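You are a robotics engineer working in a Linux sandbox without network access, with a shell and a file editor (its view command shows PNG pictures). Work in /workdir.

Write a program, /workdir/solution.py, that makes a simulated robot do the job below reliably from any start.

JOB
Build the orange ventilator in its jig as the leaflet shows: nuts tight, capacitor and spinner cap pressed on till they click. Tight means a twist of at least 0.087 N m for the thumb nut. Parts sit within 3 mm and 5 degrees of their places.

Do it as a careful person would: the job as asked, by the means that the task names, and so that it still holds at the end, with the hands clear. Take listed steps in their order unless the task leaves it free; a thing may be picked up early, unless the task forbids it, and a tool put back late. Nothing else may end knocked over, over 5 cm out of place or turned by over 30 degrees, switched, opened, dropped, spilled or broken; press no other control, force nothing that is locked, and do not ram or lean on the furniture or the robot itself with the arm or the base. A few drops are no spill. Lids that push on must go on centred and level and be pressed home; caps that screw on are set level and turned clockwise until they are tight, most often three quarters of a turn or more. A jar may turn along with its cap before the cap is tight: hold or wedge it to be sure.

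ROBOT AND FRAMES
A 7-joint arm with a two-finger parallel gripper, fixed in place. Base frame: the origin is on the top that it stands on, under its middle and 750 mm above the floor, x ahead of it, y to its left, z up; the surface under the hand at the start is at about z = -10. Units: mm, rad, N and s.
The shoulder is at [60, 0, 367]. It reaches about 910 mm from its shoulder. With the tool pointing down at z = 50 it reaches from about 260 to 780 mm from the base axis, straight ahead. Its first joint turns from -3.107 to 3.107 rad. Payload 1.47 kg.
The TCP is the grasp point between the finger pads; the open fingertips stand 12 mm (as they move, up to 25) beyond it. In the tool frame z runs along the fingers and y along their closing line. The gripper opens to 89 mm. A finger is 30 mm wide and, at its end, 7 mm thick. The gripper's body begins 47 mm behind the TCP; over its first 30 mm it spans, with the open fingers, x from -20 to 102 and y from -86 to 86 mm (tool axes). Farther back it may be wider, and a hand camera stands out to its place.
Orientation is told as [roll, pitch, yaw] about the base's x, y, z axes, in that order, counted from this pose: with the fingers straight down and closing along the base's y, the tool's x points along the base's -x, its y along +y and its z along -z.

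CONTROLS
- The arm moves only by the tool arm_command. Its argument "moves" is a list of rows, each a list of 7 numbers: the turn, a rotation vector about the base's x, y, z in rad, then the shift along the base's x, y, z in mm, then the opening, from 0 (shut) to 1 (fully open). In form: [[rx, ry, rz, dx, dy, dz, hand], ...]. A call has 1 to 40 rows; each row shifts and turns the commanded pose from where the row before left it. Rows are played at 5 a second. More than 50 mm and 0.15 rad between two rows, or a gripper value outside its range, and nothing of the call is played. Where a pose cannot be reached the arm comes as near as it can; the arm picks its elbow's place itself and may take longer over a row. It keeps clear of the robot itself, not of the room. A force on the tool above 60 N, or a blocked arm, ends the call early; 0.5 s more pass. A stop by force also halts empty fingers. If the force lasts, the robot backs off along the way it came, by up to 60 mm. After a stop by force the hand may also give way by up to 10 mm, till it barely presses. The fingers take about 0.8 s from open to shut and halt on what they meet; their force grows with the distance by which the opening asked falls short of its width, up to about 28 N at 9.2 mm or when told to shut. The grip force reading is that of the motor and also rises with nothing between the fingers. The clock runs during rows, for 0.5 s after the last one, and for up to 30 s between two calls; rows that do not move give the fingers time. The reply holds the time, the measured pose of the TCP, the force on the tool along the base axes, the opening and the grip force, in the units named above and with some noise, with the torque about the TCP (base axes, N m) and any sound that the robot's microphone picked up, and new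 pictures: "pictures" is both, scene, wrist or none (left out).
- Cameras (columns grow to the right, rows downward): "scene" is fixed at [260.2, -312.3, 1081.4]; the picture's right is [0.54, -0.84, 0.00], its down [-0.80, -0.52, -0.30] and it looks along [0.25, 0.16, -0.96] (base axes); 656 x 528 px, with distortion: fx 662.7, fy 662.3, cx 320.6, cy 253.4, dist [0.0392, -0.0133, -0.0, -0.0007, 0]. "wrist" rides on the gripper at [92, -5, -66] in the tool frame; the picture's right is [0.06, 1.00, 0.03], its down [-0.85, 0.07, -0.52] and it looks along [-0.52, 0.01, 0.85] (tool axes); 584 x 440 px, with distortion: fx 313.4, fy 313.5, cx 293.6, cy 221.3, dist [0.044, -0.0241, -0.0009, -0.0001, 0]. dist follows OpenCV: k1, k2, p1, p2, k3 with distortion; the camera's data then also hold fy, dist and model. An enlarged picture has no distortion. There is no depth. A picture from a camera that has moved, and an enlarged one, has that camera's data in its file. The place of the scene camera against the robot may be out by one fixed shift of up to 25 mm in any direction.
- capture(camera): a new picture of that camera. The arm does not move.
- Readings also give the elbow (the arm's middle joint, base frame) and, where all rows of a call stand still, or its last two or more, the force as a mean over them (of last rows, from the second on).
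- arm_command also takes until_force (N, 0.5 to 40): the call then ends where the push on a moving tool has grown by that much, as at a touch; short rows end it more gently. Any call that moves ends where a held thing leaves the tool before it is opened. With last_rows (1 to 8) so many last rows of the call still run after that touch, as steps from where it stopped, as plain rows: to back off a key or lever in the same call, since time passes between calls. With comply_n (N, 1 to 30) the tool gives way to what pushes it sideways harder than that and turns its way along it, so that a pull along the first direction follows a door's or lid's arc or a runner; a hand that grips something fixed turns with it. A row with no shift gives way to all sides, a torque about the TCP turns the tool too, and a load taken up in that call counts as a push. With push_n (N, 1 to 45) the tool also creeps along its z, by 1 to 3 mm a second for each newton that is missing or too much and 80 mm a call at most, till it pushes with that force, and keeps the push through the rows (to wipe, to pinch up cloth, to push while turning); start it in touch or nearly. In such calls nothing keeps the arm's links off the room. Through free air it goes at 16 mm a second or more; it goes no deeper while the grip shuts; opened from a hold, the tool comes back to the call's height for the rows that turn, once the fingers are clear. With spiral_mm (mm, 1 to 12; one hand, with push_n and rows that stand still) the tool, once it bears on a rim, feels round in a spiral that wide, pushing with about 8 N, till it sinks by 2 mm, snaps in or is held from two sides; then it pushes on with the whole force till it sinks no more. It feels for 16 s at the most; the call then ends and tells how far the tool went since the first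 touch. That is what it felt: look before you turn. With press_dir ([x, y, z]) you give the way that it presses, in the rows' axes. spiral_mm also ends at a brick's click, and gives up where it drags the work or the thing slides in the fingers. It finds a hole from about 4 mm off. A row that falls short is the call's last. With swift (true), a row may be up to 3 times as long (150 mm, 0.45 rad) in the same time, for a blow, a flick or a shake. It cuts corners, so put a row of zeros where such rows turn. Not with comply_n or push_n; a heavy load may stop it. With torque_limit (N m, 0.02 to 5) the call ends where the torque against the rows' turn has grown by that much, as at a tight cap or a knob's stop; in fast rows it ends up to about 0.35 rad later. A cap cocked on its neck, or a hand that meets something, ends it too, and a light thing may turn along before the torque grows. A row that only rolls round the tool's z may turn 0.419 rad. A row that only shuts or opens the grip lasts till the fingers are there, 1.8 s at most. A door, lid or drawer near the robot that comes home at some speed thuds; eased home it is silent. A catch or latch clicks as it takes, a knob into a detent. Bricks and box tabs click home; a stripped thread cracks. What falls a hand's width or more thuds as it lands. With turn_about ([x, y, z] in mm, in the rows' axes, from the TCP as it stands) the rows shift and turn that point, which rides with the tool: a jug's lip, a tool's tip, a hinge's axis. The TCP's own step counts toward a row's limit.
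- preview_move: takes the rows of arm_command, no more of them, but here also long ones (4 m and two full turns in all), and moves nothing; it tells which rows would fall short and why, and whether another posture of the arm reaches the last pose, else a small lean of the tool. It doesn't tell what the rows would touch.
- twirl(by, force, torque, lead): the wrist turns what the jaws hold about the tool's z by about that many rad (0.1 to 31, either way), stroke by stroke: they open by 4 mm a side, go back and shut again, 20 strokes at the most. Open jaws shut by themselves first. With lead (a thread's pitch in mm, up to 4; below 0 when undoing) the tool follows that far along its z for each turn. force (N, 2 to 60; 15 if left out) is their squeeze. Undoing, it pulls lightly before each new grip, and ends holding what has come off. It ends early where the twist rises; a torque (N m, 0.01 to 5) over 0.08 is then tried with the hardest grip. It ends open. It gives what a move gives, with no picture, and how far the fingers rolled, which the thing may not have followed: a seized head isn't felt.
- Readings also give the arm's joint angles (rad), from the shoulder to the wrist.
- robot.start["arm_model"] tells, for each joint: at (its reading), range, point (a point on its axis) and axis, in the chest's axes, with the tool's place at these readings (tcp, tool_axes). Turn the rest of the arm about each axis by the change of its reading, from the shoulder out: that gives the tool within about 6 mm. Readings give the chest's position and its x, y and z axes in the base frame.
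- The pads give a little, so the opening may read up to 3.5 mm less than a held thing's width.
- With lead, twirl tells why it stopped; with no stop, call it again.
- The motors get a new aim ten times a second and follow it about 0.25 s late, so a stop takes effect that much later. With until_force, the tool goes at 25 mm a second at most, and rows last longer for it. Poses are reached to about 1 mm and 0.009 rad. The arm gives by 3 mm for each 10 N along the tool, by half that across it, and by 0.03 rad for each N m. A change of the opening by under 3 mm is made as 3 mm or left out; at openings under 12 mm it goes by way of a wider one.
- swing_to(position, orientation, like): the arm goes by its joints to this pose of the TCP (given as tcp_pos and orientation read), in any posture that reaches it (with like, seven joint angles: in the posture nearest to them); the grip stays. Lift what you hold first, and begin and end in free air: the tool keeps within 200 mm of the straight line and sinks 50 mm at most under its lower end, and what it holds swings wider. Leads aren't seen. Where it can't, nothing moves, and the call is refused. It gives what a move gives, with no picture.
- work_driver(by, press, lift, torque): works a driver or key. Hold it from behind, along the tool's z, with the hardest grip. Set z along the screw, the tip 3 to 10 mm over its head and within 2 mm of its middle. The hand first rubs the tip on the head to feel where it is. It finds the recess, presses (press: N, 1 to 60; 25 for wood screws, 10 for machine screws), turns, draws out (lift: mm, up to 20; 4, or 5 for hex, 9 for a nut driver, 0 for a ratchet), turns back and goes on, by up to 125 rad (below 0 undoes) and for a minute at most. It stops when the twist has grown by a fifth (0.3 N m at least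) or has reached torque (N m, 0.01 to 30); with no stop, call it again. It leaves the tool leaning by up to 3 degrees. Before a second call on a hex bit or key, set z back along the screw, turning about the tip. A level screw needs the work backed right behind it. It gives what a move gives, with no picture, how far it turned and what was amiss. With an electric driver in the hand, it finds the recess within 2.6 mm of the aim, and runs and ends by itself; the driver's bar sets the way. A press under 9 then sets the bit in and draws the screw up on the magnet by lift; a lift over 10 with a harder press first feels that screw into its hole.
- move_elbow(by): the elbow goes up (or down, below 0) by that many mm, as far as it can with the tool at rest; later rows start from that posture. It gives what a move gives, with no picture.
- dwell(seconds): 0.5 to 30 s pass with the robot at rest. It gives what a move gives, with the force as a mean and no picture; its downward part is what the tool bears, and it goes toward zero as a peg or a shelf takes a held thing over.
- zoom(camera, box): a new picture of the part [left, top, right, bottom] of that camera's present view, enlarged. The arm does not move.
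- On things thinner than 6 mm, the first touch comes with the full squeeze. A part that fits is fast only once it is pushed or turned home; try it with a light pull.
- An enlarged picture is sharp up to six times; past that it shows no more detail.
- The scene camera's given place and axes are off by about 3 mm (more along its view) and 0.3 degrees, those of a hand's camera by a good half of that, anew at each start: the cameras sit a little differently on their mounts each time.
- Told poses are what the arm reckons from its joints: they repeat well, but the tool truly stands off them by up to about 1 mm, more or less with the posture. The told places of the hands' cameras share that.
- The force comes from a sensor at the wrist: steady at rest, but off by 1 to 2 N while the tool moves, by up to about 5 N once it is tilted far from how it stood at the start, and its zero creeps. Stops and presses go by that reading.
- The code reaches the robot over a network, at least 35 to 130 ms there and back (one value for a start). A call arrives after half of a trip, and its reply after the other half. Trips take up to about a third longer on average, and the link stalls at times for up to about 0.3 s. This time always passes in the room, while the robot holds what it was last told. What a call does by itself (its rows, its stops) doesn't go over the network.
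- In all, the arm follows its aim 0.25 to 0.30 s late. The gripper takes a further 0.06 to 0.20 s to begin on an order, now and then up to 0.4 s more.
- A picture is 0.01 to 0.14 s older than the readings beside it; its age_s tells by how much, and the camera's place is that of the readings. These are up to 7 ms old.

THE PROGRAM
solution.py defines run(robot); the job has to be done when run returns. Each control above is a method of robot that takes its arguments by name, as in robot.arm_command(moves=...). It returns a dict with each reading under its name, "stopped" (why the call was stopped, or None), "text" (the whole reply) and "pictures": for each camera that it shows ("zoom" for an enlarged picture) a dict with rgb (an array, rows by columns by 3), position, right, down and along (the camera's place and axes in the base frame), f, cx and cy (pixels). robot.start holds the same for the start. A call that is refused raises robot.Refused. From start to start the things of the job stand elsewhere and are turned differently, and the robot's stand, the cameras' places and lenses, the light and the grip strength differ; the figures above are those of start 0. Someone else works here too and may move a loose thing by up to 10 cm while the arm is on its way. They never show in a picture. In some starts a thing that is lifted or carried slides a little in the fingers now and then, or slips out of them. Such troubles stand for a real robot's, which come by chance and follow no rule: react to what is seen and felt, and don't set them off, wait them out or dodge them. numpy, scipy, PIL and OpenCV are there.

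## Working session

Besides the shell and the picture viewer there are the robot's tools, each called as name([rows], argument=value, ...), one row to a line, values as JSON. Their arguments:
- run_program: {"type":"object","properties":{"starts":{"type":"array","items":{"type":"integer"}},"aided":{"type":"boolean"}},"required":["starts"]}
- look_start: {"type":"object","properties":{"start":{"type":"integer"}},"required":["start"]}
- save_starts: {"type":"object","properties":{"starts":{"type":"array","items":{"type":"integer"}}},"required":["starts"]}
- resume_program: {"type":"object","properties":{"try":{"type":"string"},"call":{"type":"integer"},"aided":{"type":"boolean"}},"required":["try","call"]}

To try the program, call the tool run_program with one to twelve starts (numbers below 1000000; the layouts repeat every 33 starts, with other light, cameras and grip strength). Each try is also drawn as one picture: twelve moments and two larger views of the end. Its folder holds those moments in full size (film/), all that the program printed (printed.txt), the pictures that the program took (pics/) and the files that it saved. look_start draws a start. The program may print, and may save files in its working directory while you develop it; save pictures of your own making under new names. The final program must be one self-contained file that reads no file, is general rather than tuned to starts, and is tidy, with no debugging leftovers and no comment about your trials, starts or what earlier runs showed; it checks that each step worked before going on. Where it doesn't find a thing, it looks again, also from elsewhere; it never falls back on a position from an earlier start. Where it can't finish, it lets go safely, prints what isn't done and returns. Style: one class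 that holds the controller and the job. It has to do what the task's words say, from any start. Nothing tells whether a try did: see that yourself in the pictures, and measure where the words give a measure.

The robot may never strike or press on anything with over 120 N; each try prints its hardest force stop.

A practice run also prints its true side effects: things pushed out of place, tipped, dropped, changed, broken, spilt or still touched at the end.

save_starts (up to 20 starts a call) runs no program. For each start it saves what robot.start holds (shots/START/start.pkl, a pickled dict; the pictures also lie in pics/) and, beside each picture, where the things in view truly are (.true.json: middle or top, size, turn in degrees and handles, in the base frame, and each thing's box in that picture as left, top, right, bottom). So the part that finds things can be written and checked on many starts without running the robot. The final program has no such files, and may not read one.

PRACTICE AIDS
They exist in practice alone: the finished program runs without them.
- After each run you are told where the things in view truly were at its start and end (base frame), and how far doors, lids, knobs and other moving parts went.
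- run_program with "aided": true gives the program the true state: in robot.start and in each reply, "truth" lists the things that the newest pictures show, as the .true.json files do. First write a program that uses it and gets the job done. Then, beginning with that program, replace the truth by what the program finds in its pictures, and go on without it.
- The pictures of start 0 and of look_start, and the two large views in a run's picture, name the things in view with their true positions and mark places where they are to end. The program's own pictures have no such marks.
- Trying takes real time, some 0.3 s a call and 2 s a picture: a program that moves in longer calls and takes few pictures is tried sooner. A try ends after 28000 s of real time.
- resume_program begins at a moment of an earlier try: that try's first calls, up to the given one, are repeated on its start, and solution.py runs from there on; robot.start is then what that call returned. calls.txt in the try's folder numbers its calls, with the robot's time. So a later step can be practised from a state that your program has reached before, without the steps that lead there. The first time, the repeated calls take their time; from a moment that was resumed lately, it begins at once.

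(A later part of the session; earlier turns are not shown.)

```bash
cd /workdir && wc -l src/*.py dev/*.py && cat src/a_head.py src/b_geom.py
```

```text
    26 src/a_head.py
   124 src/b_geom.py
   345 src/c_fit.py
   147 src/d_find.py
   107 src/d_hand.py
   256 src/e_arm.py
   138 src/f_scan.py
   190 src/g_handle.py
    66 src/h_job.py
   108 dev/base.py
    26 dev/dry.py
    13 dev/e1.py
   109 dev/harness.py
    13 dev/mont.py
    73 dev/off.py
    90 dev/old_handle.py
    23 dev/replay.py
     7 dev/t1.py
    39 dev/t_collect.py
    10 dev/t_rot.py
     7 dev/t_scan.py
    31 dev/util.py
  1948 total
"""Assembles the orange ventilator in its jig, in the order of the leaflet.

Lengths are in mm, angles in rad and forces in N, in the robot's base frame.
Sizes of parts are nominal; the kit's own scale is measured on the jig.
"""
from collections import Counter
from functools import partial
from types import SimpleNamespace

import cv2
import numpy as np
from scipy import ndimage
from scipy.spatial.transform import Rotation

QUARTER = np.pi / 2
UP = np.array([0.0, 0.0, 1.0])
TOOL_DOWN = np.diag([-1.0, 1.0, -1.0])
SHOULDER = np.array([60.0, 0.0])
FULL_GAP = 89.0
SIDES = np.arange(24) * np.pi / 12
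BLIND_HEIGHT, TOP_HEIGHT = 260.0, 330.0
MAP_HALF, MAP_STEP = 640.0, 2.0

STUD_CIRCLE, STUD_TOP = 53.12, 104.6
POCKET_OUT, POCKET_FLOOR, POCKET_TOP = 58.0, 31.0, 37.3
ROTOR_PITCHES = (QUARTER, QUARTER + 0.21)


# ---------------------------------------------------------------- geometry

def turn(vector):
    return Rotation.from_rotvec(vector).as_matrix()


def turn_vector(matrix):
    return Rotation.from_matrix(matrix).as_rotvec()


def wrap(angle, period=2 * np.pi):
    return (angle + period / 2) % period - period / 2


def heading(angle):
    angle = np.asarray(angle, float)
    return np.stack([np.cos(angle), np.sin(angle), 0 * angle], -1)


def bearing(vector):
    return float(np.arctan2(vector[1], vector[0]))


def unit(vector):
    return vector / np.linalg.norm(vector, axis=-1, keepdims=True)


def point(xy, z):
    return np.array([xy[0], xy[1], z], float)


def apart(a, b):
    return float(np.hypot(a[0] - b[0], a[1] - b[1]))


def tool_axes(side, lean=0.0):
    """Fingers down, the camera toward the bearing `side`, the wrist leaning that way by `lean`."""
    return turn(UP * (side + np.pi)) @ turn([0.0, -lean, 0.0]) @ TOOL_DOWN


def side_of(axes):
    return bearing(axes[:, 1]) + np.pi / 2


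def tip_reach(gap):
    """How far the fingertips stand beyond the TCP at this opening."""
    return np.sqrt(57.0 ** 2 - ((gap - 16.0) / 2) ** 2) - 31.5


# ---------------------------------------------------------------- pictures

def make_view(picture):
    return SimpleNamespace(
        rgb=picture["rgb"], eye=np.array(picture["position"], float),
        axes=np.array([picture["right"], picture["down"], picture["along"]], float).T,
        focal=np.array([picture["f"], picture.get("fy", picture["f"])]),
        middle=np.array([picture["cx"], picture["cy"]]), dist=picture.get("dist"), tones=None, edges={})


def remount(view, fix):
    """The view with its camera shifted by fix[:3] and turned by fix[3:], in its own axes."""
    moved = SimpleNamespace(**vars(view))
    moved.eye, moved.axes = view.eye + view.axes @ fix[:3], view.axes @ turn(fix[3:])
    return moved


def distort(xy, dist):
    k1, k2, p1, p2, k3 = dist
    x, y = xy[..., 0], xy[..., 1]
    r = np.minimum(x * x + y * y, 2.5)
    return np.stack([x * k + 2 * p1 * x * y + p2 * (r + 2 * x * x),
                     y * k + p1 * (r + 2 * y * y) + 2 * p2 * x * y], -1)


def project(view, points):
    local = (points - view.eye) @ view.axes
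    xy = local[..., :2] / np.maximum(local[..., 2:], 1.0)
    return view.middle + view.focal * (xy if view.dist is None else distort(xy, view.dist))


def on_level(view, pixels, z):
    """Where the rays of these pixels meet the level z."""
    seen = xy = (np.asarray(pixels, float) - view.middle) / view.focal
    for _ in range(0 if view.dist is None else 6):
        xy = xy + seen - distort(xy, view.dist)
    rays = xy @ view.axes[:, :2].T + view.axes[:, 2]
    return view.eye + rays * ((z - view.eye[2]) / np.minimum(rays[..., 2:], -1e-3))


def in_frame(view, pixels, margin=0.0):
    size = np.array(view.rgb.shape[1::-1]) - 1
    return ((pixels >= margin) & (pixels <= size - margin)).all(-1)


def sample(image, pixels):
    flat = pixels.reshape(pixels.shape[0], -1, 2).astype(np.float32)
    values = cv2.remap(image, flat, None, cv2.INTER_LINEAR, borderMode=cv2.BORDER_REPLICATE)
    return values.reshape(pixels.shape[:-1] + image.shape[2:])


def tones(view):
    """Lightness, red against green and blue against green, all as logarithms."""
    if view.tones is None:
        smooth = cv2.GaussianBlur(view.rgb.astype(np.float32), (0, 0), 0.8)
        red, green, blue = np.moveaxis(np.log(smooth + 12), -1, 0)
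        view.tones = np.dstack([(red + green + blue) / 3, red - green, blue - green])
    return view.tones


def level_grid(centre, half, step):
    """Points on a level square about the centre, rows along y and columns along x."""
    line = np.arange(-half, half + step / 2, step)
    x, y = np.meshgrid(line, line)
    return np.asarray(centre, float) + np.stack([x, y, 0 * x], -1)


def disc_mean(image, radius):
    n = int(np.ceil(radius))
    x, y = np.mgrid[-n:n + 1, -n:n + 1]
    disc = (np.hypot(x, y) <= radius).astype(np.float32)
    return cv2.filter2D(image.astype(np.float32), -1, disc / disc.sum())
```

```bash
cd /workdir && cat src/c_fit.py
```

```text
# ---------------------------------------------------------------- outlines
# An outline is a function of the eye's place in a part's own frame. It gives the
# edges seen from there, a row for each point: its place and the edge's direction.

def circle(radius, z, count=48, centre=(0.0, 0.0)):
    angles = (np.arange(count) + 0.5) * 2 * np.pi / count
    return np.hstack([point(centre, z) + radius * heading(angles), heading(angles + np.pi / 2)])


def near_arc(eye, radius, z, count=48, sign=1):
    edge = circle(radius, z, count)
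    return edge[sign * (edge[:, :2] @ eye[:2] - radius ** 2) > 0]


def rim(eye, radius, z, count, facing):
    """A round edge: all of it where its face (1 for up, -1 for down) is seen, else its near arc."""
    return circle(radius, z, count) if facing * (eye[2] - z) > 0 else near_arc(eye, radius, z, count)


def line(start, end, count):
    start, end = np.array(start, float), np.array(end, float)
    share = (np.arange(count)[:, None] + 0.5) / count
    return np.hstack([start + share * (end - start), np.tile(unit(end - start), (count, 1))])


def flanks(eye, radius, low, high, count, centre=(0.0, 0.0)):
    """The two contour lines of an upright cylinder."""
    offset = eye[:2] - centre
    spread = np.arccos(min(1.0, radius / max(np.hypot(*offset), 1e-6)))
    feet = [point(centre, 0) + radius * heading(bearing(offset) + s * spread) for s in (-1, 1)]
    return np.vstack([line(foot + low * UP, foot + high * UP, count) for foot in feet])


def dome(eye, radius, top, count, centre=(0.0, 0.0)):
    """The upper contour of a ball."""
    middle = point(centre, top - radius)
    across = unit(np.cross(UP, eye - middle))
    over = np.cross(unit(eye - middle), across)
    angles = np.linspace(0.3, np.pi - 0.3, count)[:, None]
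    return np.hstack([middle + radius * (np.cos(angles) * across + np.sin(angles) * over),
                      np.cos(angles) * over - np.sin(angles) * across])


def stud_places():
    """The studs in the jig's frame, whose x points at the capacitor's pocket."""
    return STUD_CIRCLE * heading(np.pi / 4 + np.arange(4) * np.pi / 2)


def thread_edges(eye, stud):
    return np.vstack([flanks(eye, 2.4, STUD_TOP - 12, STUD_TOP - 4, 8, stud[:2]), dome(eye, 2.4, STUD_TOP, 12, stud[:2])])


def studs_outline(eye):
    return np.vstack([np.vstack([thread_edges(eye, stud), flanks(eye, 2.05, 60, 88, 8, stud[:2])]) for stud in stud_places()])


def seat_outline(eye):
    return np.vstack([circle(14.33, 26.1, 72), circle(5.42, 20.3, 36)])


def jig_outline(eye):
    return np.vstack([seat_outline(eye), studs_outline(eye)])


def pocket_outline(eye):
    """The top of the pocket's walls, inside and outside."""
    edges = []
    for half in ((8.9, 17.7), (11.0, 19.8)):
        corners = [point((POCKET_OUT + a * half[0], b * half[1]), POCKET_TOP) for a, b in ((-1, -1), (1, -1), (1, 1), (-1, 1))]
        edges += [line(a, b, 12) for a, b in zip(corners, corners[1:] + corners[:1])]
    return np.vstack(edges)


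def ring_outline(radius, height, bore, collar=0.0):
    def outline(eye):
        edges = [rim(eye, radius, height, 60, 1), rim(eye, radius, collar, 30 if eye[2] > height else 60, -1),
                 flanks(eye, radius, height / 3, height - 1, 5 if eye[2] > height else 10)]
        return np.vstack(edges + [circle(bore, z, 30) for z, facing in ((height, 1), (0, -1)) if facing * (eye[2] - z) > 0])
    return outline


def box_outline(length, width, height):
    half = np.array([length, width, height]) / 2

    def outline(eye):
        facing = np.sign(eye - half * UP) * (np.abs(eye - half * UP) > half)
        edges = []
        for axis in range(3):
            a, b = (axis + 1) % 3, (axis + 2) % 3
            for sign_a, sign_b in ((-1, -1), (-1, 1), (1, -1), (1, 1)):
                if facing[a] == sign_a or facing[b] == sign_b:
                    middle, along = half * UP, np.eye(3)[axis] * (half[axis] - 2)
                    middle[a], middle[b] = middle[a] + sign_a * half[a], middle[b] + sign_b * half[b]
                    edges.append(line(middle - along, middle + along, int(half[axis])))
        return np.vstack(edges)
    return outline


def cap_outline(eye):
    """A low cylinder under a flattened dome."""
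    stretch, waist = np.array([1.0, 1.0, 10.0 / 14.0]), 12.0 * UP
    sight = (eye - waist) / stretch / 14.0
    share = 1 / (sight @ sight)
    across = unit(np.cross(UP, sight))
    over = np.cross(unit(sight), across)
    angles = np.arange(60)[:, None] * np.pi / 30
    edge = sight * share + np.sqrt(1 - share) * (np.cos(angles) * across + np.sin(angles) * over)
    contour = np.hstack([waist + 14.0 * edge * stretch, (np.cos(angles) * over - np.sin(angles) * across) * stretch])
    return np.vstack([contour[edge[:, 2] > 0], flanks(eye, 14.0, 1, 12, 6), rim(eye, 14.0, 0.0, 60, -1)])


def stator_outline(eye):
    return np.vstack([circle(42.6, 27.6, 120), near_arc(eye, 21.6, 27.6, 48, -1), flanks(eye, 42.6, 10, 26, 5)])


def shaft_outline(eye):
    return np.vstack([flanks(eye, 4.78, 72, 87, 10), flanks(eye, 2.85, 92, 116, 16), near_arc(eye, 4.78, 88.4, 20),
                      rim(eye, 1.7, 118.7, 16, 1)])


def rotor_outline(eye):
    edges = [rim(eye, 18.1, 34.4, 60, 1), rim(eye, 20.9, 31.2, 60, 1), flanks(eye, 20.9, 14, 30, 8),
             near_arc(eye, 20.9, 12.9, 40), flanks(eye, 4.75, 38, 66, 12), shaft_outline(eye)]
    return np.vstack(edges + [flanks(eye, 4.7, 1, 9, 4)] * int(eye[2] < 60))


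def shell_outline(eye):
    edges = [circle(14.4, 46.4, 48), circle(5.2, 46.4, 24)]
    brim = circle(42.8, 32.3, 96)
    edges.append(brim[np.abs(brim[:, :2]).min(1) > 10])
    lug = np.vstack([circle(2.9, 32.3, 12, (STUD_CIRCLE, 0)), line((45, 7.5, 32.3), (61, 7.5, 32.3), 6),
                     line((45, -7.5, 32.3), (61, -7.5, 32.3), 6), line((62, -7, 32.3), (62, 7, 32.3), 6)])
    return np.vstack(edges + [(lug.reshape(-1, 3) @ turn(UP * k * np.pi / 2)).reshape(-1, 6) for k in range(4)])


def hub_outline(eye):
    return np.vstack([circle(20.85, 20.7, 72), circle(3.1, 20.7, 36)])


def blade_points(radii, shares):
    """Points on the three blades, at shares of the way from a blade's low edge to its high one."""
    known = [21, 28, 35.5, 43.6, 53, 60, 67, 76, 83, 88]
    high = np.interp(radii, known, np.radians([-3, 3, 10, 15, 18, 21.5, 21, 15, 2, -18]))[:, None]
    low = np.interp(radii, known, np.radians([-66, -68, -70, -72, -71, -69, -66, -60, -50, -32]))[:, None]
    angles = (low + shares * (high - low))[None] + 2 * np.pi / 3 * np.arange(3)[:, None, None]
    return radii[:, None, None] * heading(angles) + (2.3 + 15.7 * shares)[:, None] * UP


def impeller_outline(eye):
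    sides = blade_points(np.arange(28.0, 70.0, 3.0), np.array([0.0, 1.0]))
    edges = np.concatenate([(sides[:, 1:] + sides[:, :-1]) / 2, unit(np.diff(sides, axis=1))], -1)
    return np.vstack([hub_outline(eye), edges.reshape(-1, 6)])


# ---------------------------------------------------------------- the parts

def column(radius, low, high, centre=(0.0, 0.0)):
    """Points over an upright cylinder."""
    rings = [circle(radius, z, max(8, int(radius * 1.5)), centre) for z in np.linspace(low, high, int((high - low) / 7) + 2)]
    rings += [circle(r, high, max(4, int(r * 1.5)), centre) for r in np.arange(radius - 4, 0, -4.0)]
    return np.vstack(rings)[:, :3]


def block(low, high, step):
    """Points over the faces of a box."""
    lines = [np.linspace(a, b, int((b - a) / step) + 2) for a, b in zip(low, high)]
    points = np.stack(np.meshgrid(*lines), -1).reshape(-1, 3)
    return points[((points == low) | (points == high)).any(1)]


def kind(outline, points, count, width, tips, middle=None):
    """A kind of part: its shape, how many there are, the width at which it is held and the fingertips' height on it."""
    points = np.vstack(points)
    height = points[:, 2].max()
    return SimpleNamespace(outline=outline, points=points, count=count, width=width, tips=tips, height=height,
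                           radius=np.hypot(*points[:, :2].T).max(), middle=middle or height / 2)


def ring(radius, height, bore, count, tips, collar=0.0):
    return kind(ring_outline(radius, height, bore, collar), [column(radius, 0, height)], count, 2 * radius, tips)


KINDS = {
    "capacitor": kind(box_outline(16.4, 33.8, 24.4), [block((-8.2, -16.9, 0), (8.2, 16.9, 24.4), 4)], 1, 33.8, 10.0),
    "bush": ring(10.22, 13.0, 5.87, 2, 6.8),
    "stator": kind(stator_outline, [column(42.6, 0, 27.6), column(35.6, 28, 36)], 1, 71.2, 28.6),
    "rotor": kind(rotor_outline, [column(4.75, 0, 88.4), column(20.9, 12.9, 31.2), column(18.1, 32, 34.4),
                                  column(2.85, 90, 118.7)], 1, 9.5, 58.0, middle=22.0),
    "spacer": ring(8.5, 11.3, 6.0, 1, 6.0),
    "front shell": kind(shell_outline, [column(45, 0, 32.3), column(14.4, 33, 46.4)]
                        + [column(8, 28, 32.3, 54 * heading(k * np.pi / 2)) for k in range(4)], 1, 28.8, 33.8, middle=30.0),
    "grommet": ring(7.03, 9.3, 3.6, 4, 1.5),
    "nut": ring(8.4, 12.0, 2.65, 4, 3.5, collar=2.0),
    "impeller": kind(impeller_outline, [column(20.85, 0, 20.7), blade_points(np.linspace(22, 88, 16), np.linspace(0, 1, 20))
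                                        .reshape(-1, 3)], 1, 41.7, 10.5, middle=15.0),
    "cap": kind(cap_outline, [column(14, 0, 14), column(9, 15, 22)], 1, 28.0, 2.5),
}

JIG_POINTS = np.vstack([block((-62, -62, 0), (62, 62, 12), 5), block((48, -20, 31), (69, 20, POCKET_TOP), 5)]
                       + [circle(46, z, 64)[:, :3] for z in range(18, 52, 8)]
                       + [column(radius, 12, top, stud) for stud in stud_places() for radius, top in ((8, 52), (2.4, STUD_TOP))])
STAND = block((-130, -130, 0), (137, 213, 100), 9)
TRUNK = column(55, 100, 420, SHOULDER)


# ---------------------------------------------------------------- fitting outlines to pictures

def make_pose(place, yaw=0.0, scale=1.0):
    return SimpleNamespace(place=np.array(place, float), axes=turn(UP * yaw), scale=scale, match=0.0)


def shifted(pose, step):
    """The pose after a shift step[:3], a turn step[3:6] and a growth step[6]."""
    return SimpleNamespace(place=pose.place + step[:3], axes=turn(step[3:6]) @ pose.axes,
                           scale=pose.scale + step[6], match=pose.match)


def placed(pose, local):
    return pose.place + pose.scale * np.asarray(local, float) @ pose.axes.T


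def drawn(view, outline, pose):
    """The outline's points that this view shows: in the part's frame, as pixels, and their normals."""
    edges = outline((view.eye - pose.place) @ pose.axes / pose.scale)
    pixels = project(view, placed(pose, edges[:, :3]))
    along = project(view, placed(pose, edges[:, :3] + 0.05 * edges[:, 3:])) - pixels
    normals = unit(along[:, ::-1] * [1, -1] + 1e-12)
    keep = in_frame(view, pixels, 2)
    return edges[keep, :3], pixels[keep], normals[keep]


def contrast(difference):
    """The strength of an edge; a change of hue counts for more than one of lightness."""
    return np.sqrt(np.square(difference) @ np.float32([1, 4, 4]))


def edge_offsets(view, pixels, normals, reach):
    """How far along each normal the likeliest edge lies, and whether there is one."""
    steps = np.arange(-reach - 1.5, reach + 1.51, 0.25)
    values = sample(tones(view), pixels[:, None] + steps[None, :, None] * normals[:, None])
    strength, steps = contrast(values[:, 10:] - values[:, :-10]), steps[5:-5]
    peak = (strength[:, 1:-1] >= strength[:, :-2]) & (strength[:, 1:-1] > strength[:, 2:])
    strength, steps = strength[:, 1:-1] * peak, steps[1:-1]
    best = (np.sqrt(strength) * np.exp(-0.5 * (steps / reach) ** 2)).argmax(1)
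    return steps[best], strength[np.arange(len(best)), best] > 0.07


def fit(views, outline, pose, freedom, reaches=(10, 7, 5, 3, 2), search=0.0, mount=None):
    """Draws the pose onto the edges in the views.

    `freedom` holds the expected errors of the pose, a row of seven numbers (see `shifted`) for each.
    With `search`, each view is first swept that far. With `mount`, the expected errors of the
    camera's mount, a fix for these is found too.
    """
    freedom = np.atleast_2d(np.array(freedom, float))
    count = len(freedom)

    def state(x):
        fix = None if mount is None else x[count:] * mount
        return shifted(pose, x[:count] @ freedom), views if fix is None else [remount(v, fix) for v in views], fix

    def errors(x, marks):
        now, cameras, _ = state(x)
        return np.concatenate([((project(camera, placed(now, local)) - seen) * normals).sum(1)
                               for camera, (local, seen, normals) in zip(cameras, marks)])

    for view in views:
        tones(view)
    x = np.zeros(count + (0 if mount is None else 6))
    match = 0.0
    for reach in reaches:
        now, cameras, _ = state(x)
        marks, total = [], 0
        for camera in cameras:
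            start = sweep(camera, outline, now, search) if search and reach == reaches[0] else now
            local, pixels, normals = drawn(camera, outline, start)
            total += len(local)
            if len(local):
                offsets, found = edge_offsets(camera, pixels, normals, reach)
                local, pixels, normals = local[found], (pixels + offsets[:, None] * normals)[found], normals[found]
            marks.append((local, pixels, normals))
        error = errors(x, marks)
        if len(error) < 8:
            match = 0.0
            break
        slopes = np.array([errors(x + 1e-3 * e, marks) - error for e in np.eye(len(x))]).T / 1e-3
        step = np.zeros(len(x))
        for slack in (16, 4, 2, 1, 1, 1, 1, 1):
            weight = 0.3 / (1 + ((error + slopes @ step) / (slack * max(0.5, reach / 5))) ** 2)
            step = -np.linalg.solve(slopes.T * weight @ slopes + np.eye(len(x)), slopes.T * weight @ error + x)
        x = x + step
        match = float((np.abs(errors(x, marks)) < 1.2).sum() / total)
    found, _, fix = state(x)
    found.match, found.fix = match, fix
    return found


def freedom(across=0.0, up=0.0, tilt=0.0, yaw=0.0, scale=0.0):
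    spread = np.array([across, across, up, tilt, tilt, yaw, scale])
    return np.diag(spread)[spread > 0]


def edge_map(view, sector):
    """How clearly each pixel lies on an edge whose normal points into this eighth of a half turn."""
    if sector not in view.edges:
        by_y, by_x = np.gradient(cv2.GaussianBlur(tones(view), (0, 0), 1.5), axis=(0, 1))
        for k, (c, s, _) in enumerate(heading(np.arange(8) * np.pi / 8).astype(np.float32)):
            clear = np.maximum(contrast(c * by_x + s * by_y) - contrast(c * by_y - s * by_x), 0)
            view.edges[k] = clear / (clear + 0.02)
    return view.edges[sector]


def sweep(view, outline, pose, radius):
    """Slides the pose level, by up to `radius`, to where most of its outline lies on edges."""
    local, pixels, normals = drawn(view, outline, pose)
    if len(pixels) < 8:
        return SimpleNamespace(**{**vars(pose), "match": 0.0})
    middle = placed(pose, local.mean(0))
    span = int(min(radius * view.focal[0] / ((middle - view.eye) @ view.axes[:, 2]), 260)) + 2
    sectors = np.round(np.arctan2(normals[:, 1], normals[:, 0]) / np.pi * 8).astype(int) % 8
    score = np.zeros((2 * span + 1, 2 * span + 1), np.float32)
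    for sector in set(sectors):
        edge = np.pad(edge_map(view, sector), span)
        for u, v in np.round(pixels[sectors == sector]).astype(int):
            score += edge[v:v + 2 * span + 1, u:u + 2 * span + 1]
    v, u = np.unravel_index(score.argmax(), score.shape)
    shift = on_level(view, project(view, middle) + [u - span, v - span], middle[2]) - middle
    found = shifted(pose, np.r_[shift, 0, 0, 0, 0])
    found.match = float(score.max() / len(pixels))
    return found


def resting(name, middle, scale, yaw=0.0, pitch=0.0):
    """The pose of a part that rests on the table with its middle over this point, tipped about its own y."""
    part = KINDS[name]
    pose = make_pose(middle, yaw, scale)
    pose.axes = pose.axes @ turn([0.0, pitch, 0.0])
    pose.place = pose.place - scale * point(part.middle * pose.axes[:, 2], (part.points @ pose.axes[2]).min())
    return pose


def pitch_of(axes):
    return float(np.arctan2(-axes[2, 0], axes[2, 2]))
```

```bash
cd /workdir && cat src/d_hand.py src/e_arm.py
```

```text
# ---------------------------------------------------------------- room for the hand

def hand_boxes(gap, closed):
    """The hand as boxes in the tool's frame: least corner, greatest corner, and the room that each wants."""
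    tip, inner = tip_reach(closed), gap / 2
    boxes = [((-37, -50, -150), (37, 50, -75), 15), ((-25, -50, -75), (25, 50, -45), 10),
             ((-14, -min(inner + 49, 86), -85), (14, min(inner + 49, 86), -38), 12),
             ((-55, -16, -117), (-33, 16, -78), 15), ((20, -25, -110), (107, 18, -58), 15),
             ((-50, -50, -300), (50, 50, -150), 25)]
    for low, high, near, far in ((closed / 2 + 1, inner + 7, tip - 8, tip), (closed / 2 + 1, inner + 13, tip - 38, tip - 8),
                                 (inner, inner + 30, -40, tip - 38)):
        boxes += [((-15, low, near), (15, high, far), 6), ((-15, -high, near), (15, -low, far), 6)]
    return [np.array(column, float) for column in zip(*boxes)]


def crowding(obstacles, place, axes, gap, closed):
    """How badly the hand would be hemmed in at this pose: 0 with room all round, 1 or more at a touch."""
    low, high, room = hand_boxes(gap, closed)
    local = (obstacles[np.linalg.norm(obstacles - place, axis=1) < 330] - place) @ axes
    if not len(local):
        return 0.0
    clear = np.maximum(low[:, None] - local, local - high[:, None]).max(-1).min(1)
    return float((np.maximum(1 - clear / room, 0) ** 2).sum())


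# ---------------------------------------------------------------- grips and seats

def make_grip(offset, lean, width, tips, spot, pitch=None, past=None, cost=0.0):
    """A way to take a part.

    The camera stands `offset` round from the part's y. The lowest corner of the pads is `tips` over the table and
    `past` beyond the part's point `spot`. With `pitch` the grip only serves to set the part down elsewhere, tipped so.
    """
    if past is None:
        past = np.clip(2 / np.tan(abs(lean) + 1e-6), 3, 15)
    return SimpleNamespace(offset=offset, lean=lean, width=width, tips=tips, spot=spot, pitch=pitch, past=past, cost=cost)


def upright_grips(name, sure):
    """Grips on a standing part that it can be put in with."""
    part = KINDS[name]
    if name == "impeller":
        return [make_grip(np.radians(offset + third), lean, part.width, tips, (0, 0, 0), past=3.5, cost=cost)
                for offset, lean, tips, cost in ((-37, -0.65, 10.0, 0.0), (-100, -0.3, 13.0, 0.3)) for third in (0, 120, 240)]
    if name == "capacitor":
        return [make_grip(offset, 0.0, part.width, part.tips, (5, 0, 0), cost=cost)
                for offset, cost in ((-QUARTER, 0.0), (QUARTER, 0.3))[:1 + sure]]
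    return [make_grip(offset, lean, part.width, part.tips, (0, 0, 0), cost=0.3 * abs(lean))
            for offset in (SIDES[3::6] if name == "front shell" else SIDES)
            for lean in ((0.0, -0.25, -0.5, -0.7, 0.25, 0.45) if name == "rotor" else (0.0,))]


def tipping_grip(name, pose):
    """The leaning grip on a lying part that stands it up when the hand leans the other way."""
    part, pitch = KINDS[name], pitch_of(pose.axes)
    goal = -QUARTER if abs(pitch) > 2.4 else 0.0
    top = unit(pose.axes @ turn([0.0, -goal, 0.0]) @ UP * [1, 1, 0])
    offset, angle = bearing(-top) - bearing(pose.axes[:, 1]), abs(wrap(pitch - goal))
    if name == "rotor":
        shaft = 60 * pose.axes[2, 2] - (part.points @ pose.axes[2]).min()
        return make_grip(offset, 0.7 - angle, part.width, max(shaft - 12, 2.0), (0, 0, 60), past=0.0)
    along, lean = part.points @ pose.axes.T @ top, 0.61 - angle
    reach = min(along.max(), along.min() + 1.5 + 30 * np.cos(lean))
    return make_grip(offset, lean, part.width, 1.5, reach * top @ pose.axes, goal, past=0.0)


def grips(name, pose, sure):
    """All ways to take a part in this pose; those that only carry it to a better place cost more."""
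    part, pitch = KINDS[name], pitch_of(pose.axes)
    upright = abs(pitch) < 0.5
    ways = upright_grips(name, sure) if upright else [tipping_grip(name, pose)]
    if name == "capacitor":
        holds = [(offset, 33.8, 2.0) for offset in (-QUARTER, QUARTER)]
        holds += [(offset, 16.4 if abs(np.cos(pitch)) > 0.5 else 24.4, 2.0) for offset in (0, np.pi)]
    elif not upright:
        holds = [(offset, 2 * part.radius, part.radius / 3) for offset in (-QUARTER, QUARTER)]
    else:
        holds = [(offset, part.width, part.tips if part.radius > 20 else 1.5) for offset in SIDES]
    if upright and name in ("rotor", "impeller"):
        return ways
    return ways + [make_grip(offset, lean, width, tips, part.middle * UP, pitch, cost=0.6 + 0.3 * abs(lean))
                   for offset, width, tips in holds for lean in (0.0, -0.25, -0.5, -0.75, 0.25, 0.45)]


def make_step(name, entry, home, mark, lift=0.0, place=(0.0, 0.0), force=5.0, yaws=(), drop=0.0):
    """A step of the leaflet.

    The part's foot enters its seat at the height `entry` and ends at `home`, or `drop` over it where it falls the rest.
    `mark` is the outline, `lift` over the table, by which the seat is sighted; `yaws` are the turns that fit.
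    """
    return SimpleNamespace(name=name, entry=entry, home=home, mark=mark, lift=lift, place=place, force=force, yaws=yaws, drop=drop)


PROBES = [(0.0, 0.0)] + [(radius, k * 2 * np.pi * 0.382) for k, radius in enumerate(np.linspace(1.0, 2.6, 12))]
STEPS = [make_step("capacitor", POCKET_TOP, 33.4, pocket_outline, place=(POCKET_OUT, 0.0), yaws=(0.0,)),
         make_step("bush", 26.1, 21.2, seat_outline, force=6.0),
         make_step("stator", 52.0, 28.3, jig_outline, force=10.0),
         make_step("rotor", 62.0, 22.9, jig_outline, force=6.0),
         make_step("spacer", 142.0, 57.4, shaft_outline, 22.9, drop=10.5),
         make_step("bush", 142.0, 69.2, shaft_outline, 22.9),
         make_step("front shell", 142.0, 50.4, studs_outline, force=12.0, yaws=tuple(SIDES[3::6])),
         *[make_step(name, STUD_TOP, home, partial(thread_edges, stud=stud), place=stud[:2], force=3.5)
           for name, home in (("grommet", 82.6), ("nut", 98.2)) for stud in stud_places()],
         make_step("impeller", 142.0, 111.4, shaft_outline, 22.9, force=6.0),
         make_step("cap", 142.0, 134.0, hub_outline, 111.4)]


class Trouble(Exception):
    """A step went wrong; `final` tells that it is of no use to try it again."""

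    def __init__(self, text, final=False):
        super().__init__(text)
        self.final = final


class Assembler:
    """Drives the robot through the job."""

    def __init__(self, robot):
        self.robot = robot
        self.model = robot.start["arm_model"]
        self.aim_axes = np.eye(3)
        self.note(robot.start)
        self.opening = self.gap
        self.lens = make_view(robot.start["pictures"]["wrist"])
        self.lens_place = (self.lens.eye - self.tcp) @ self.axes
        self.lens_axes = self.axes.T @ self.lens.axes
        self.mount_fix = np.zeros(6)
        self.table, self.scale = -6.0, 1.0
        self.jig = None
        self.things, self.clutter, self.built = [], np.zeros((0, 3)), []
        self.cells = self.bare = self.seen = self.table_tone = None
        self.loose = Counter({name: part.count for name, part in KINDS.items()})
        self.last_met = {}
        self.held = None

    # ------------------------------------------------------------ the arm

    def note(self, reply):
        self.reply = reply
        self.tcp = np.array(reply["tcp_pos"], float)
        self.axes = Rotation.from_euler("xyz", reply["orientation"]).as_matrix() @ TOOL_DOWN
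        self.joints = np.array(reply["joint angles"], float)
        self.force = np.array(reply["wrist_force"], float)
        self.gap = float(reply["finger_gap"])
        self.aim = self.tcp
        if np.linalg.norm(turn_vector(self.axes @ self.aim_axes.T)) > 0.012:
            self.aim_axes = self.axes
        return reply

    def forward(self, joints):
        """The tool's place and axes at these joint angles, and each joint's axis and a point on it."""
        turned, shift = np.eye(3), np.array(self.robot.start["chest position"], float)
        lines, points = [], []
        for axis, pivot, angle in zip(unit(np.array(self.model["axis"])), np.array(self.model["point"]),
                                      joints - self.model["at"]):
            lines.append(turned @ axis)
            points.append(turned @ pivot + shift)
            own = cv2.Rodrigues(axis * angle)[0]
            shift, turned = shift + turned @ (pivot - own @ pivot), turned @ own
        return (turned @ self.model["tcp"] + shift, turned @ np.array(self.model["tool_axes"]).T,
                np.array(lines), np.array(points))

    def posture(self, place, axes):
        """Joint angles for this pose with the elbow straight up; None where they come near a limit."""
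        azimuth = bearing(place[:2] - SHOULDER)
        joints = np.array([azimuth, 0.4, 0.0, 1.9, 0.0, 0.9, wrap(azimuth - side_of(axes))])
        free = [0, 1, 3, 4, 5, 6]
        for _ in range(40):
            at, now, lines, points = self.forward(joints)
            error = np.r_[(place - at) / 300, cv2.Rodrigues(axes @ now.T)[0].ravel()]
            if np.linalg.norm(error) < 5e-4:
                low, high = np.array(self.model["range"]).T
                inside = (joints > low + 0.05).all() and (joints < high - 0.05).all()
                return joints if inside and joints[3] > 0.55 and abs(joints[4]) < (1.6 if joints[5] > 0.25 else 0.6) else None
            slopes = np.vstack([np.cross(lines, at - points).T / 300, lines.T])[:, free]
            step = slopes.T @ np.linalg.solve(slopes @ slopes.T + 1e-3 * np.eye(6), error)
            joints[free] += step * min(1.0, 0.4 / np.abs(step).max())
        return None

    def play(self, rows, **options):
        for first in range(0, len(rows), 40):
            self.note(self.robot.arm_command(moves=np.array(rows[first:first + 40], float).tolist(), **options))
            if self.held and self.gap < self.held.gap - 4:
                self.last_met[self.held.name] = point(self.tcp, self.table)
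                name, self.held = self.held.name, None
                raise Trouble(f"the {name} slipped out of the fingers")
            if self.reply["stopped"]:
                break
        return self.reply["stopped"]

    def rows_to(self, place, axes, step=45.0):
        shift, twist = place - self.aim, turn_vector(axes @ self.aim_axes.T)
        count = int(max(1, np.ceil(np.linalg.norm(shift) / step), np.ceil(np.linalg.norm(twist) / 0.14)))
        self.aim, self.aim_axes = np.array(place, float), axes
        return [[*twist / count, *shift / count, self.opening / FULL_GAP]] * count

    def still(self, count):
        return [[0, 0, 0, 0, 0, 0, self.opening / FULL_GAP]] * count

    def move(self, place=None, axes=None, step=45.0, rest=1, **options):
        """A straight move; tells why it was stopped, if it was."""
        rows = self.rows_to(self.tcp if place is None else place, self.aim_axes if axes is None else axes, step)
        return self.play(rows + self.still(0 if options else rest), **options)

    def way_across(self, place, axes):
        """Poses on the way to this one, round the robot's base, with the wrist turning within its range."""
        start, first, last = self.aim, side_of(self.aim_axes), side_of(axes)
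        from_azimuth, to_azimuth = bearing(start[:2] - SHOULDER), bearing(place[:2] - SHOULDER)
        first = from_azimuth - self.joints[6] + wrap(first - from_azimuth + self.joints[6])
        last = to_azimuth + wrap(last - to_azimuth)
        leans = [turn_vector(tool_axes(side).T @ a) for side, a in ((first, self.aim_axes), (last, axes))]
        nearest = min(300.0, apart(start, SHOULDER), apart(place, SHOULDER))
        count = int(np.ceil(max(np.linalg.norm(place - start) / 42, abs(last - first) / 0.14,
                                np.linalg.norm(leans[1] - leans[0]) / 0.1, 1)))
        for share in np.arange(1, count + 1) / count:
            at = start + (place - start) * share
            out = at[:2] - SHOULDER
            at[:2] = SHOULDER + unit(out) * max(np.linalg.norm(out), nearest)
            yield at, tool_axes(first + (last - first) * share) @ turn(leans[0] + (leans[1] - leans[0]) * share)

    def within_reach(self, place, axes):
        """The nearest place at this height that the tool reaches with these axes."""
        outward = heading(bearing(place[:2] - SHOULDER))
        for shift in (0, -15, 15, -30, 30, -50, 50, -80, 80, -120, 120):
            if self.posture(place + shift * outward, axes) is not None:
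                return place + shift * outward
        return place

    def raised(self, poses):
        """The poses, lifted till the hand and its load pass over all that stands on the table."""
        places = np.array([place for place, _ in poses])
        heights = np.full(len(poses), BLIND_HEIGHT)
        if len(self.clutter):
            points, relief = self.obstacles(), np.zeros(self.bare.shape)
            np.maximum.at(relief, self.cell_of(points), points[:, 2] - self.table)
            tallest = max((KINDS[name].height for name in +self.loose), default=0) * self.scale
            relief = np.maximum(ndimage.maximum_filter(relief, 31), tallest)
            low, high, _ = hand_boxes(max(self.gap, self.opening), min(self.gap, self.opening))
            load = [placed(self.held, KINDS[self.held.name].points)] if self.held else []
            body = np.vstack([block(least, most, 25) for least, most in zip(low, high)] + load)
            heights = np.array([(relief[self.cell_of(place + body @ axes.T)] - body @ axes[2]).max() for place, axes in poses])
            along = np.r_[0, np.cumsum(np.linalg.norm(np.diff(places[:, :2], axis=0), axis=1) + 10)]
            heights = (np.minimum(heights + 15, TOP_HEIGHT) - 0.7 * np.abs(along - along[:, None])).max(1)
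        places[:, 2] = np.maximum(places[:, 2], self.table + heights)
        return [(self.within_reach(place, axes), axes) for place, (_, axes) in zip(places, poses)]

    def follow(self, poses):
        stopped = self.play([row for at, axes in poses for row in self.rows_to(at, axes, 49.0)])
        if stopped or np.linalg.norm(self.tcp - poses[-1][0]) > 10:
            raise Trouble("the arm did not get where it was sent")

    def raise_elbow(self):
        """Takes the elbow back to straight up where it has drifted aside."""
        joints = self.posture(self.aim, self.aim_axes)
        if abs(self.joints[2]) > 0.3 and joints is not None:
            stray = np.linalg.norm(self.forward((joints + self.joints) / 2)[0] - self.forward(joints)[0])
            if stray > 10:
                self.move(self.aim + min(stray, 60) * UP)
            angles = Rotation.from_matrix(self.aim_axes @ TOOL_DOWN).as_euler("xyz")
            try:
                self.note(self.robot.swing_to(position=self.aim.tolist(), orientation=angles.tolist(), like=joints.tolist()))
            except self.robot.Refused:
                self.note(self.robot.move_elbow(by=150))

    def travel(self, place, axes):
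        """Goes to a pose over the top of all that stands on the table."""
        place = np.array(place, float)
        if np.linalg.norm(place - self.aim) > 25 or np.linalg.norm(turn_vector(axes @ self.aim_axes.T)) > 0.15:
            way = self.raised(self.raised([(self.aim, self.aim_axes), *self.way_across(place, axes)]))
            if np.linalg.norm(way[0][0] - self.aim) > 3:
                self.follow(way[:1])
            self.follow(way[1:])
            self.raise_elbow()
        self.follow([(place, axes), (place, axes)])

    def roomiest(self, poses, gap, closed, extra=0.0, but=None):
        """Which of these tool poses is within reach and leaves the hand most room, and how hemmed in it is there."""
        obstacles = np.vstack([self.obstacles(but), TRUNK + self.table * UP])
        costs = extra + np.array([crowding(obstacles, place, axes, gap, closed)
                                  + 0.01 * wrap(side_of(axes) - bearing(place[:2] - SHOULDER)) ** 2 for place, axes in poses])
        for index in np.argsort(costs):
            place, axes = poses[index]
            if all(self.posture(place + rise * UP, axes) is not None for rise in (0, 70)):
                return index, costs[index]
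        return None, np.inf

    # ------------------------------------------------------------ the cameras

    def picture(self, camera="wrist"):
        view = make_view(self.robot.capture(camera=camera)["pictures"][camera])
        return remount(view, self.mount_fix) if camera == "wrist" else view

    def wrist_view(self):
        """The wrist camera where it is now, without a new picture."""
        view = SimpleNamespace(**vars(self.lens))
        view.eye, view.axes = self.tcp + self.axes @ self.lens_place, self.axes @ self.lens_axes
        return remount(view, self.mount_fix)

    def close_up(self, points, margin):
        """An enlarged wrist picture that takes in these points and a margin about them."""
        view, points = self.wrist_view(), np.atleast_2d(points)
        pixels = project(view, points)
        pad = margin * view.focal[0] / max(((points - view.eye) @ view.axes[:, 2]).min(), 50.0)
        size = np.array(view.rgb.shape[1::-1])
        low, high = np.clip(pixels.min(0) - pad, 0, size - 20), np.clip(pixels.max(0) + pad, 20, size)
        box = [int(v) for v in (*low, *np.maximum(high, low + 20))]
        return remount(make_view(self.robot.zoom(camera="wrist", box=box)["pictures"]["zoom"]), self.mount_fix)

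    def look_down(self, target, height, side):
        """Takes the wrist camera over the target, looking straight down, as near to `side` as can be reached."""
        for pull in (0, 60, -60, 120, -120, 200):
            eye = point(target[:2] - pull * unit(target[:2] - SHOULDER), self.table + height)
            for offset in sorted(np.arange(-3.0, 3.1, 0.25), key=abs):
                down = -heading(side + offset)
                axes = np.array([np.cross(down, -UP), down, -UP]).T @ self.lens_axes.T
                place = eye - axes @ self.lens_place
                if self.posture(place, axes) is not None:
                    return self.travel(place, axes)
        raise Trouble("no view from above can be reached")

    def look_at(self, target, distance, side):
        """Puts the target in the middle of the wrist camera's picture, with the fingers down."""
        axes = tool_axes(side)
        self.travel(target - axes @ (self.lens_axes[:, 2] * distance + self.lens_place), axes)

    # ------------------------------------------------------------ the jig

    def sight_jig(self, guess):
        """Looks down on a place; the jig's pose and the picture of it if it is there."""
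        self.look_down(guess, 330, bearing(guess[:2] - SHOULDER) + 1.6)
        for place in jig_sightings(self.picture(), self.table + 34)[:2]:
            view = self.close_up(place, 80)
            for centre in jig_sightings(view, self.table + 34)[:1]:
                seat = sweep(view, seat_outline, make_pose(point(centre, self.table)), 10)
                seat = fit([view], seat_outline, seat, freedom(across=2, up=3, scale=0.03), (5, 3, 2))
                pose = make_pose(seat.place, pocket_bearing(view, seat.place, self.table)[0])
                pose = fit([view], jig_outline, pose, freedom(across=2, up=5, yaw=0.03, scale=0.03), (12, 9, 6, 4, 3, 2))
                if pose.match > 0.55:
                    return pose, view
        return None, None

    def find_jig(self):
        """Finds the jig, and from views all round it the kit's scale, the table and the camera's true mount."""
        guesses = jig_sightings(make_view(self.robot.start["pictures"]["scene"]), 25)[:2]
        guesses += [point(SHOULDER, 0) + 470 * heading(azimuth) for azimuth in (-0.2, 0.5, -0.9, 0.15, -0.55, -1.3)]
        for guess in guesses:
            pose, top = self.sight_jig(guess)
            if pose is not None:
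                break
        else:
            raise Trouble("the jig was not found")
        azimuth, views = bearing(pose.place[:2] - SHOULDER), [top]
        for side, distance, aside in ((2.5, 230, 0), (1.1, 300, 60), (-1.1, 300, -60), (-2.5, 230, 0)):
            self.look_at(pose.place + 60 * UP + aside * heading(azimuth + side + np.pi / 2), distance, azimuth + side)
            views.append(self.close_up(np.vstack([placed(pose, stud_places() + STUD_TOP * UP), pose.place + 20 * UP]), 14))
        self.jig = fit(views, jig_outline, pose, freedom(across=3, up=5, yaw=0.03, scale=0.03),
                       (10, 9, 7, 5, 4, 3, 2, 2), search=12, mount=np.array([2, 2, 2, 0.003, 0.003, 0.003]))
        if self.jig.match < 0.5:
            raise Trouble("the views of the jig do not agree")
        self.mount_fix, self.table, self.scale = self.jig.fix, self.jig.place[2], self.jig.scale
```

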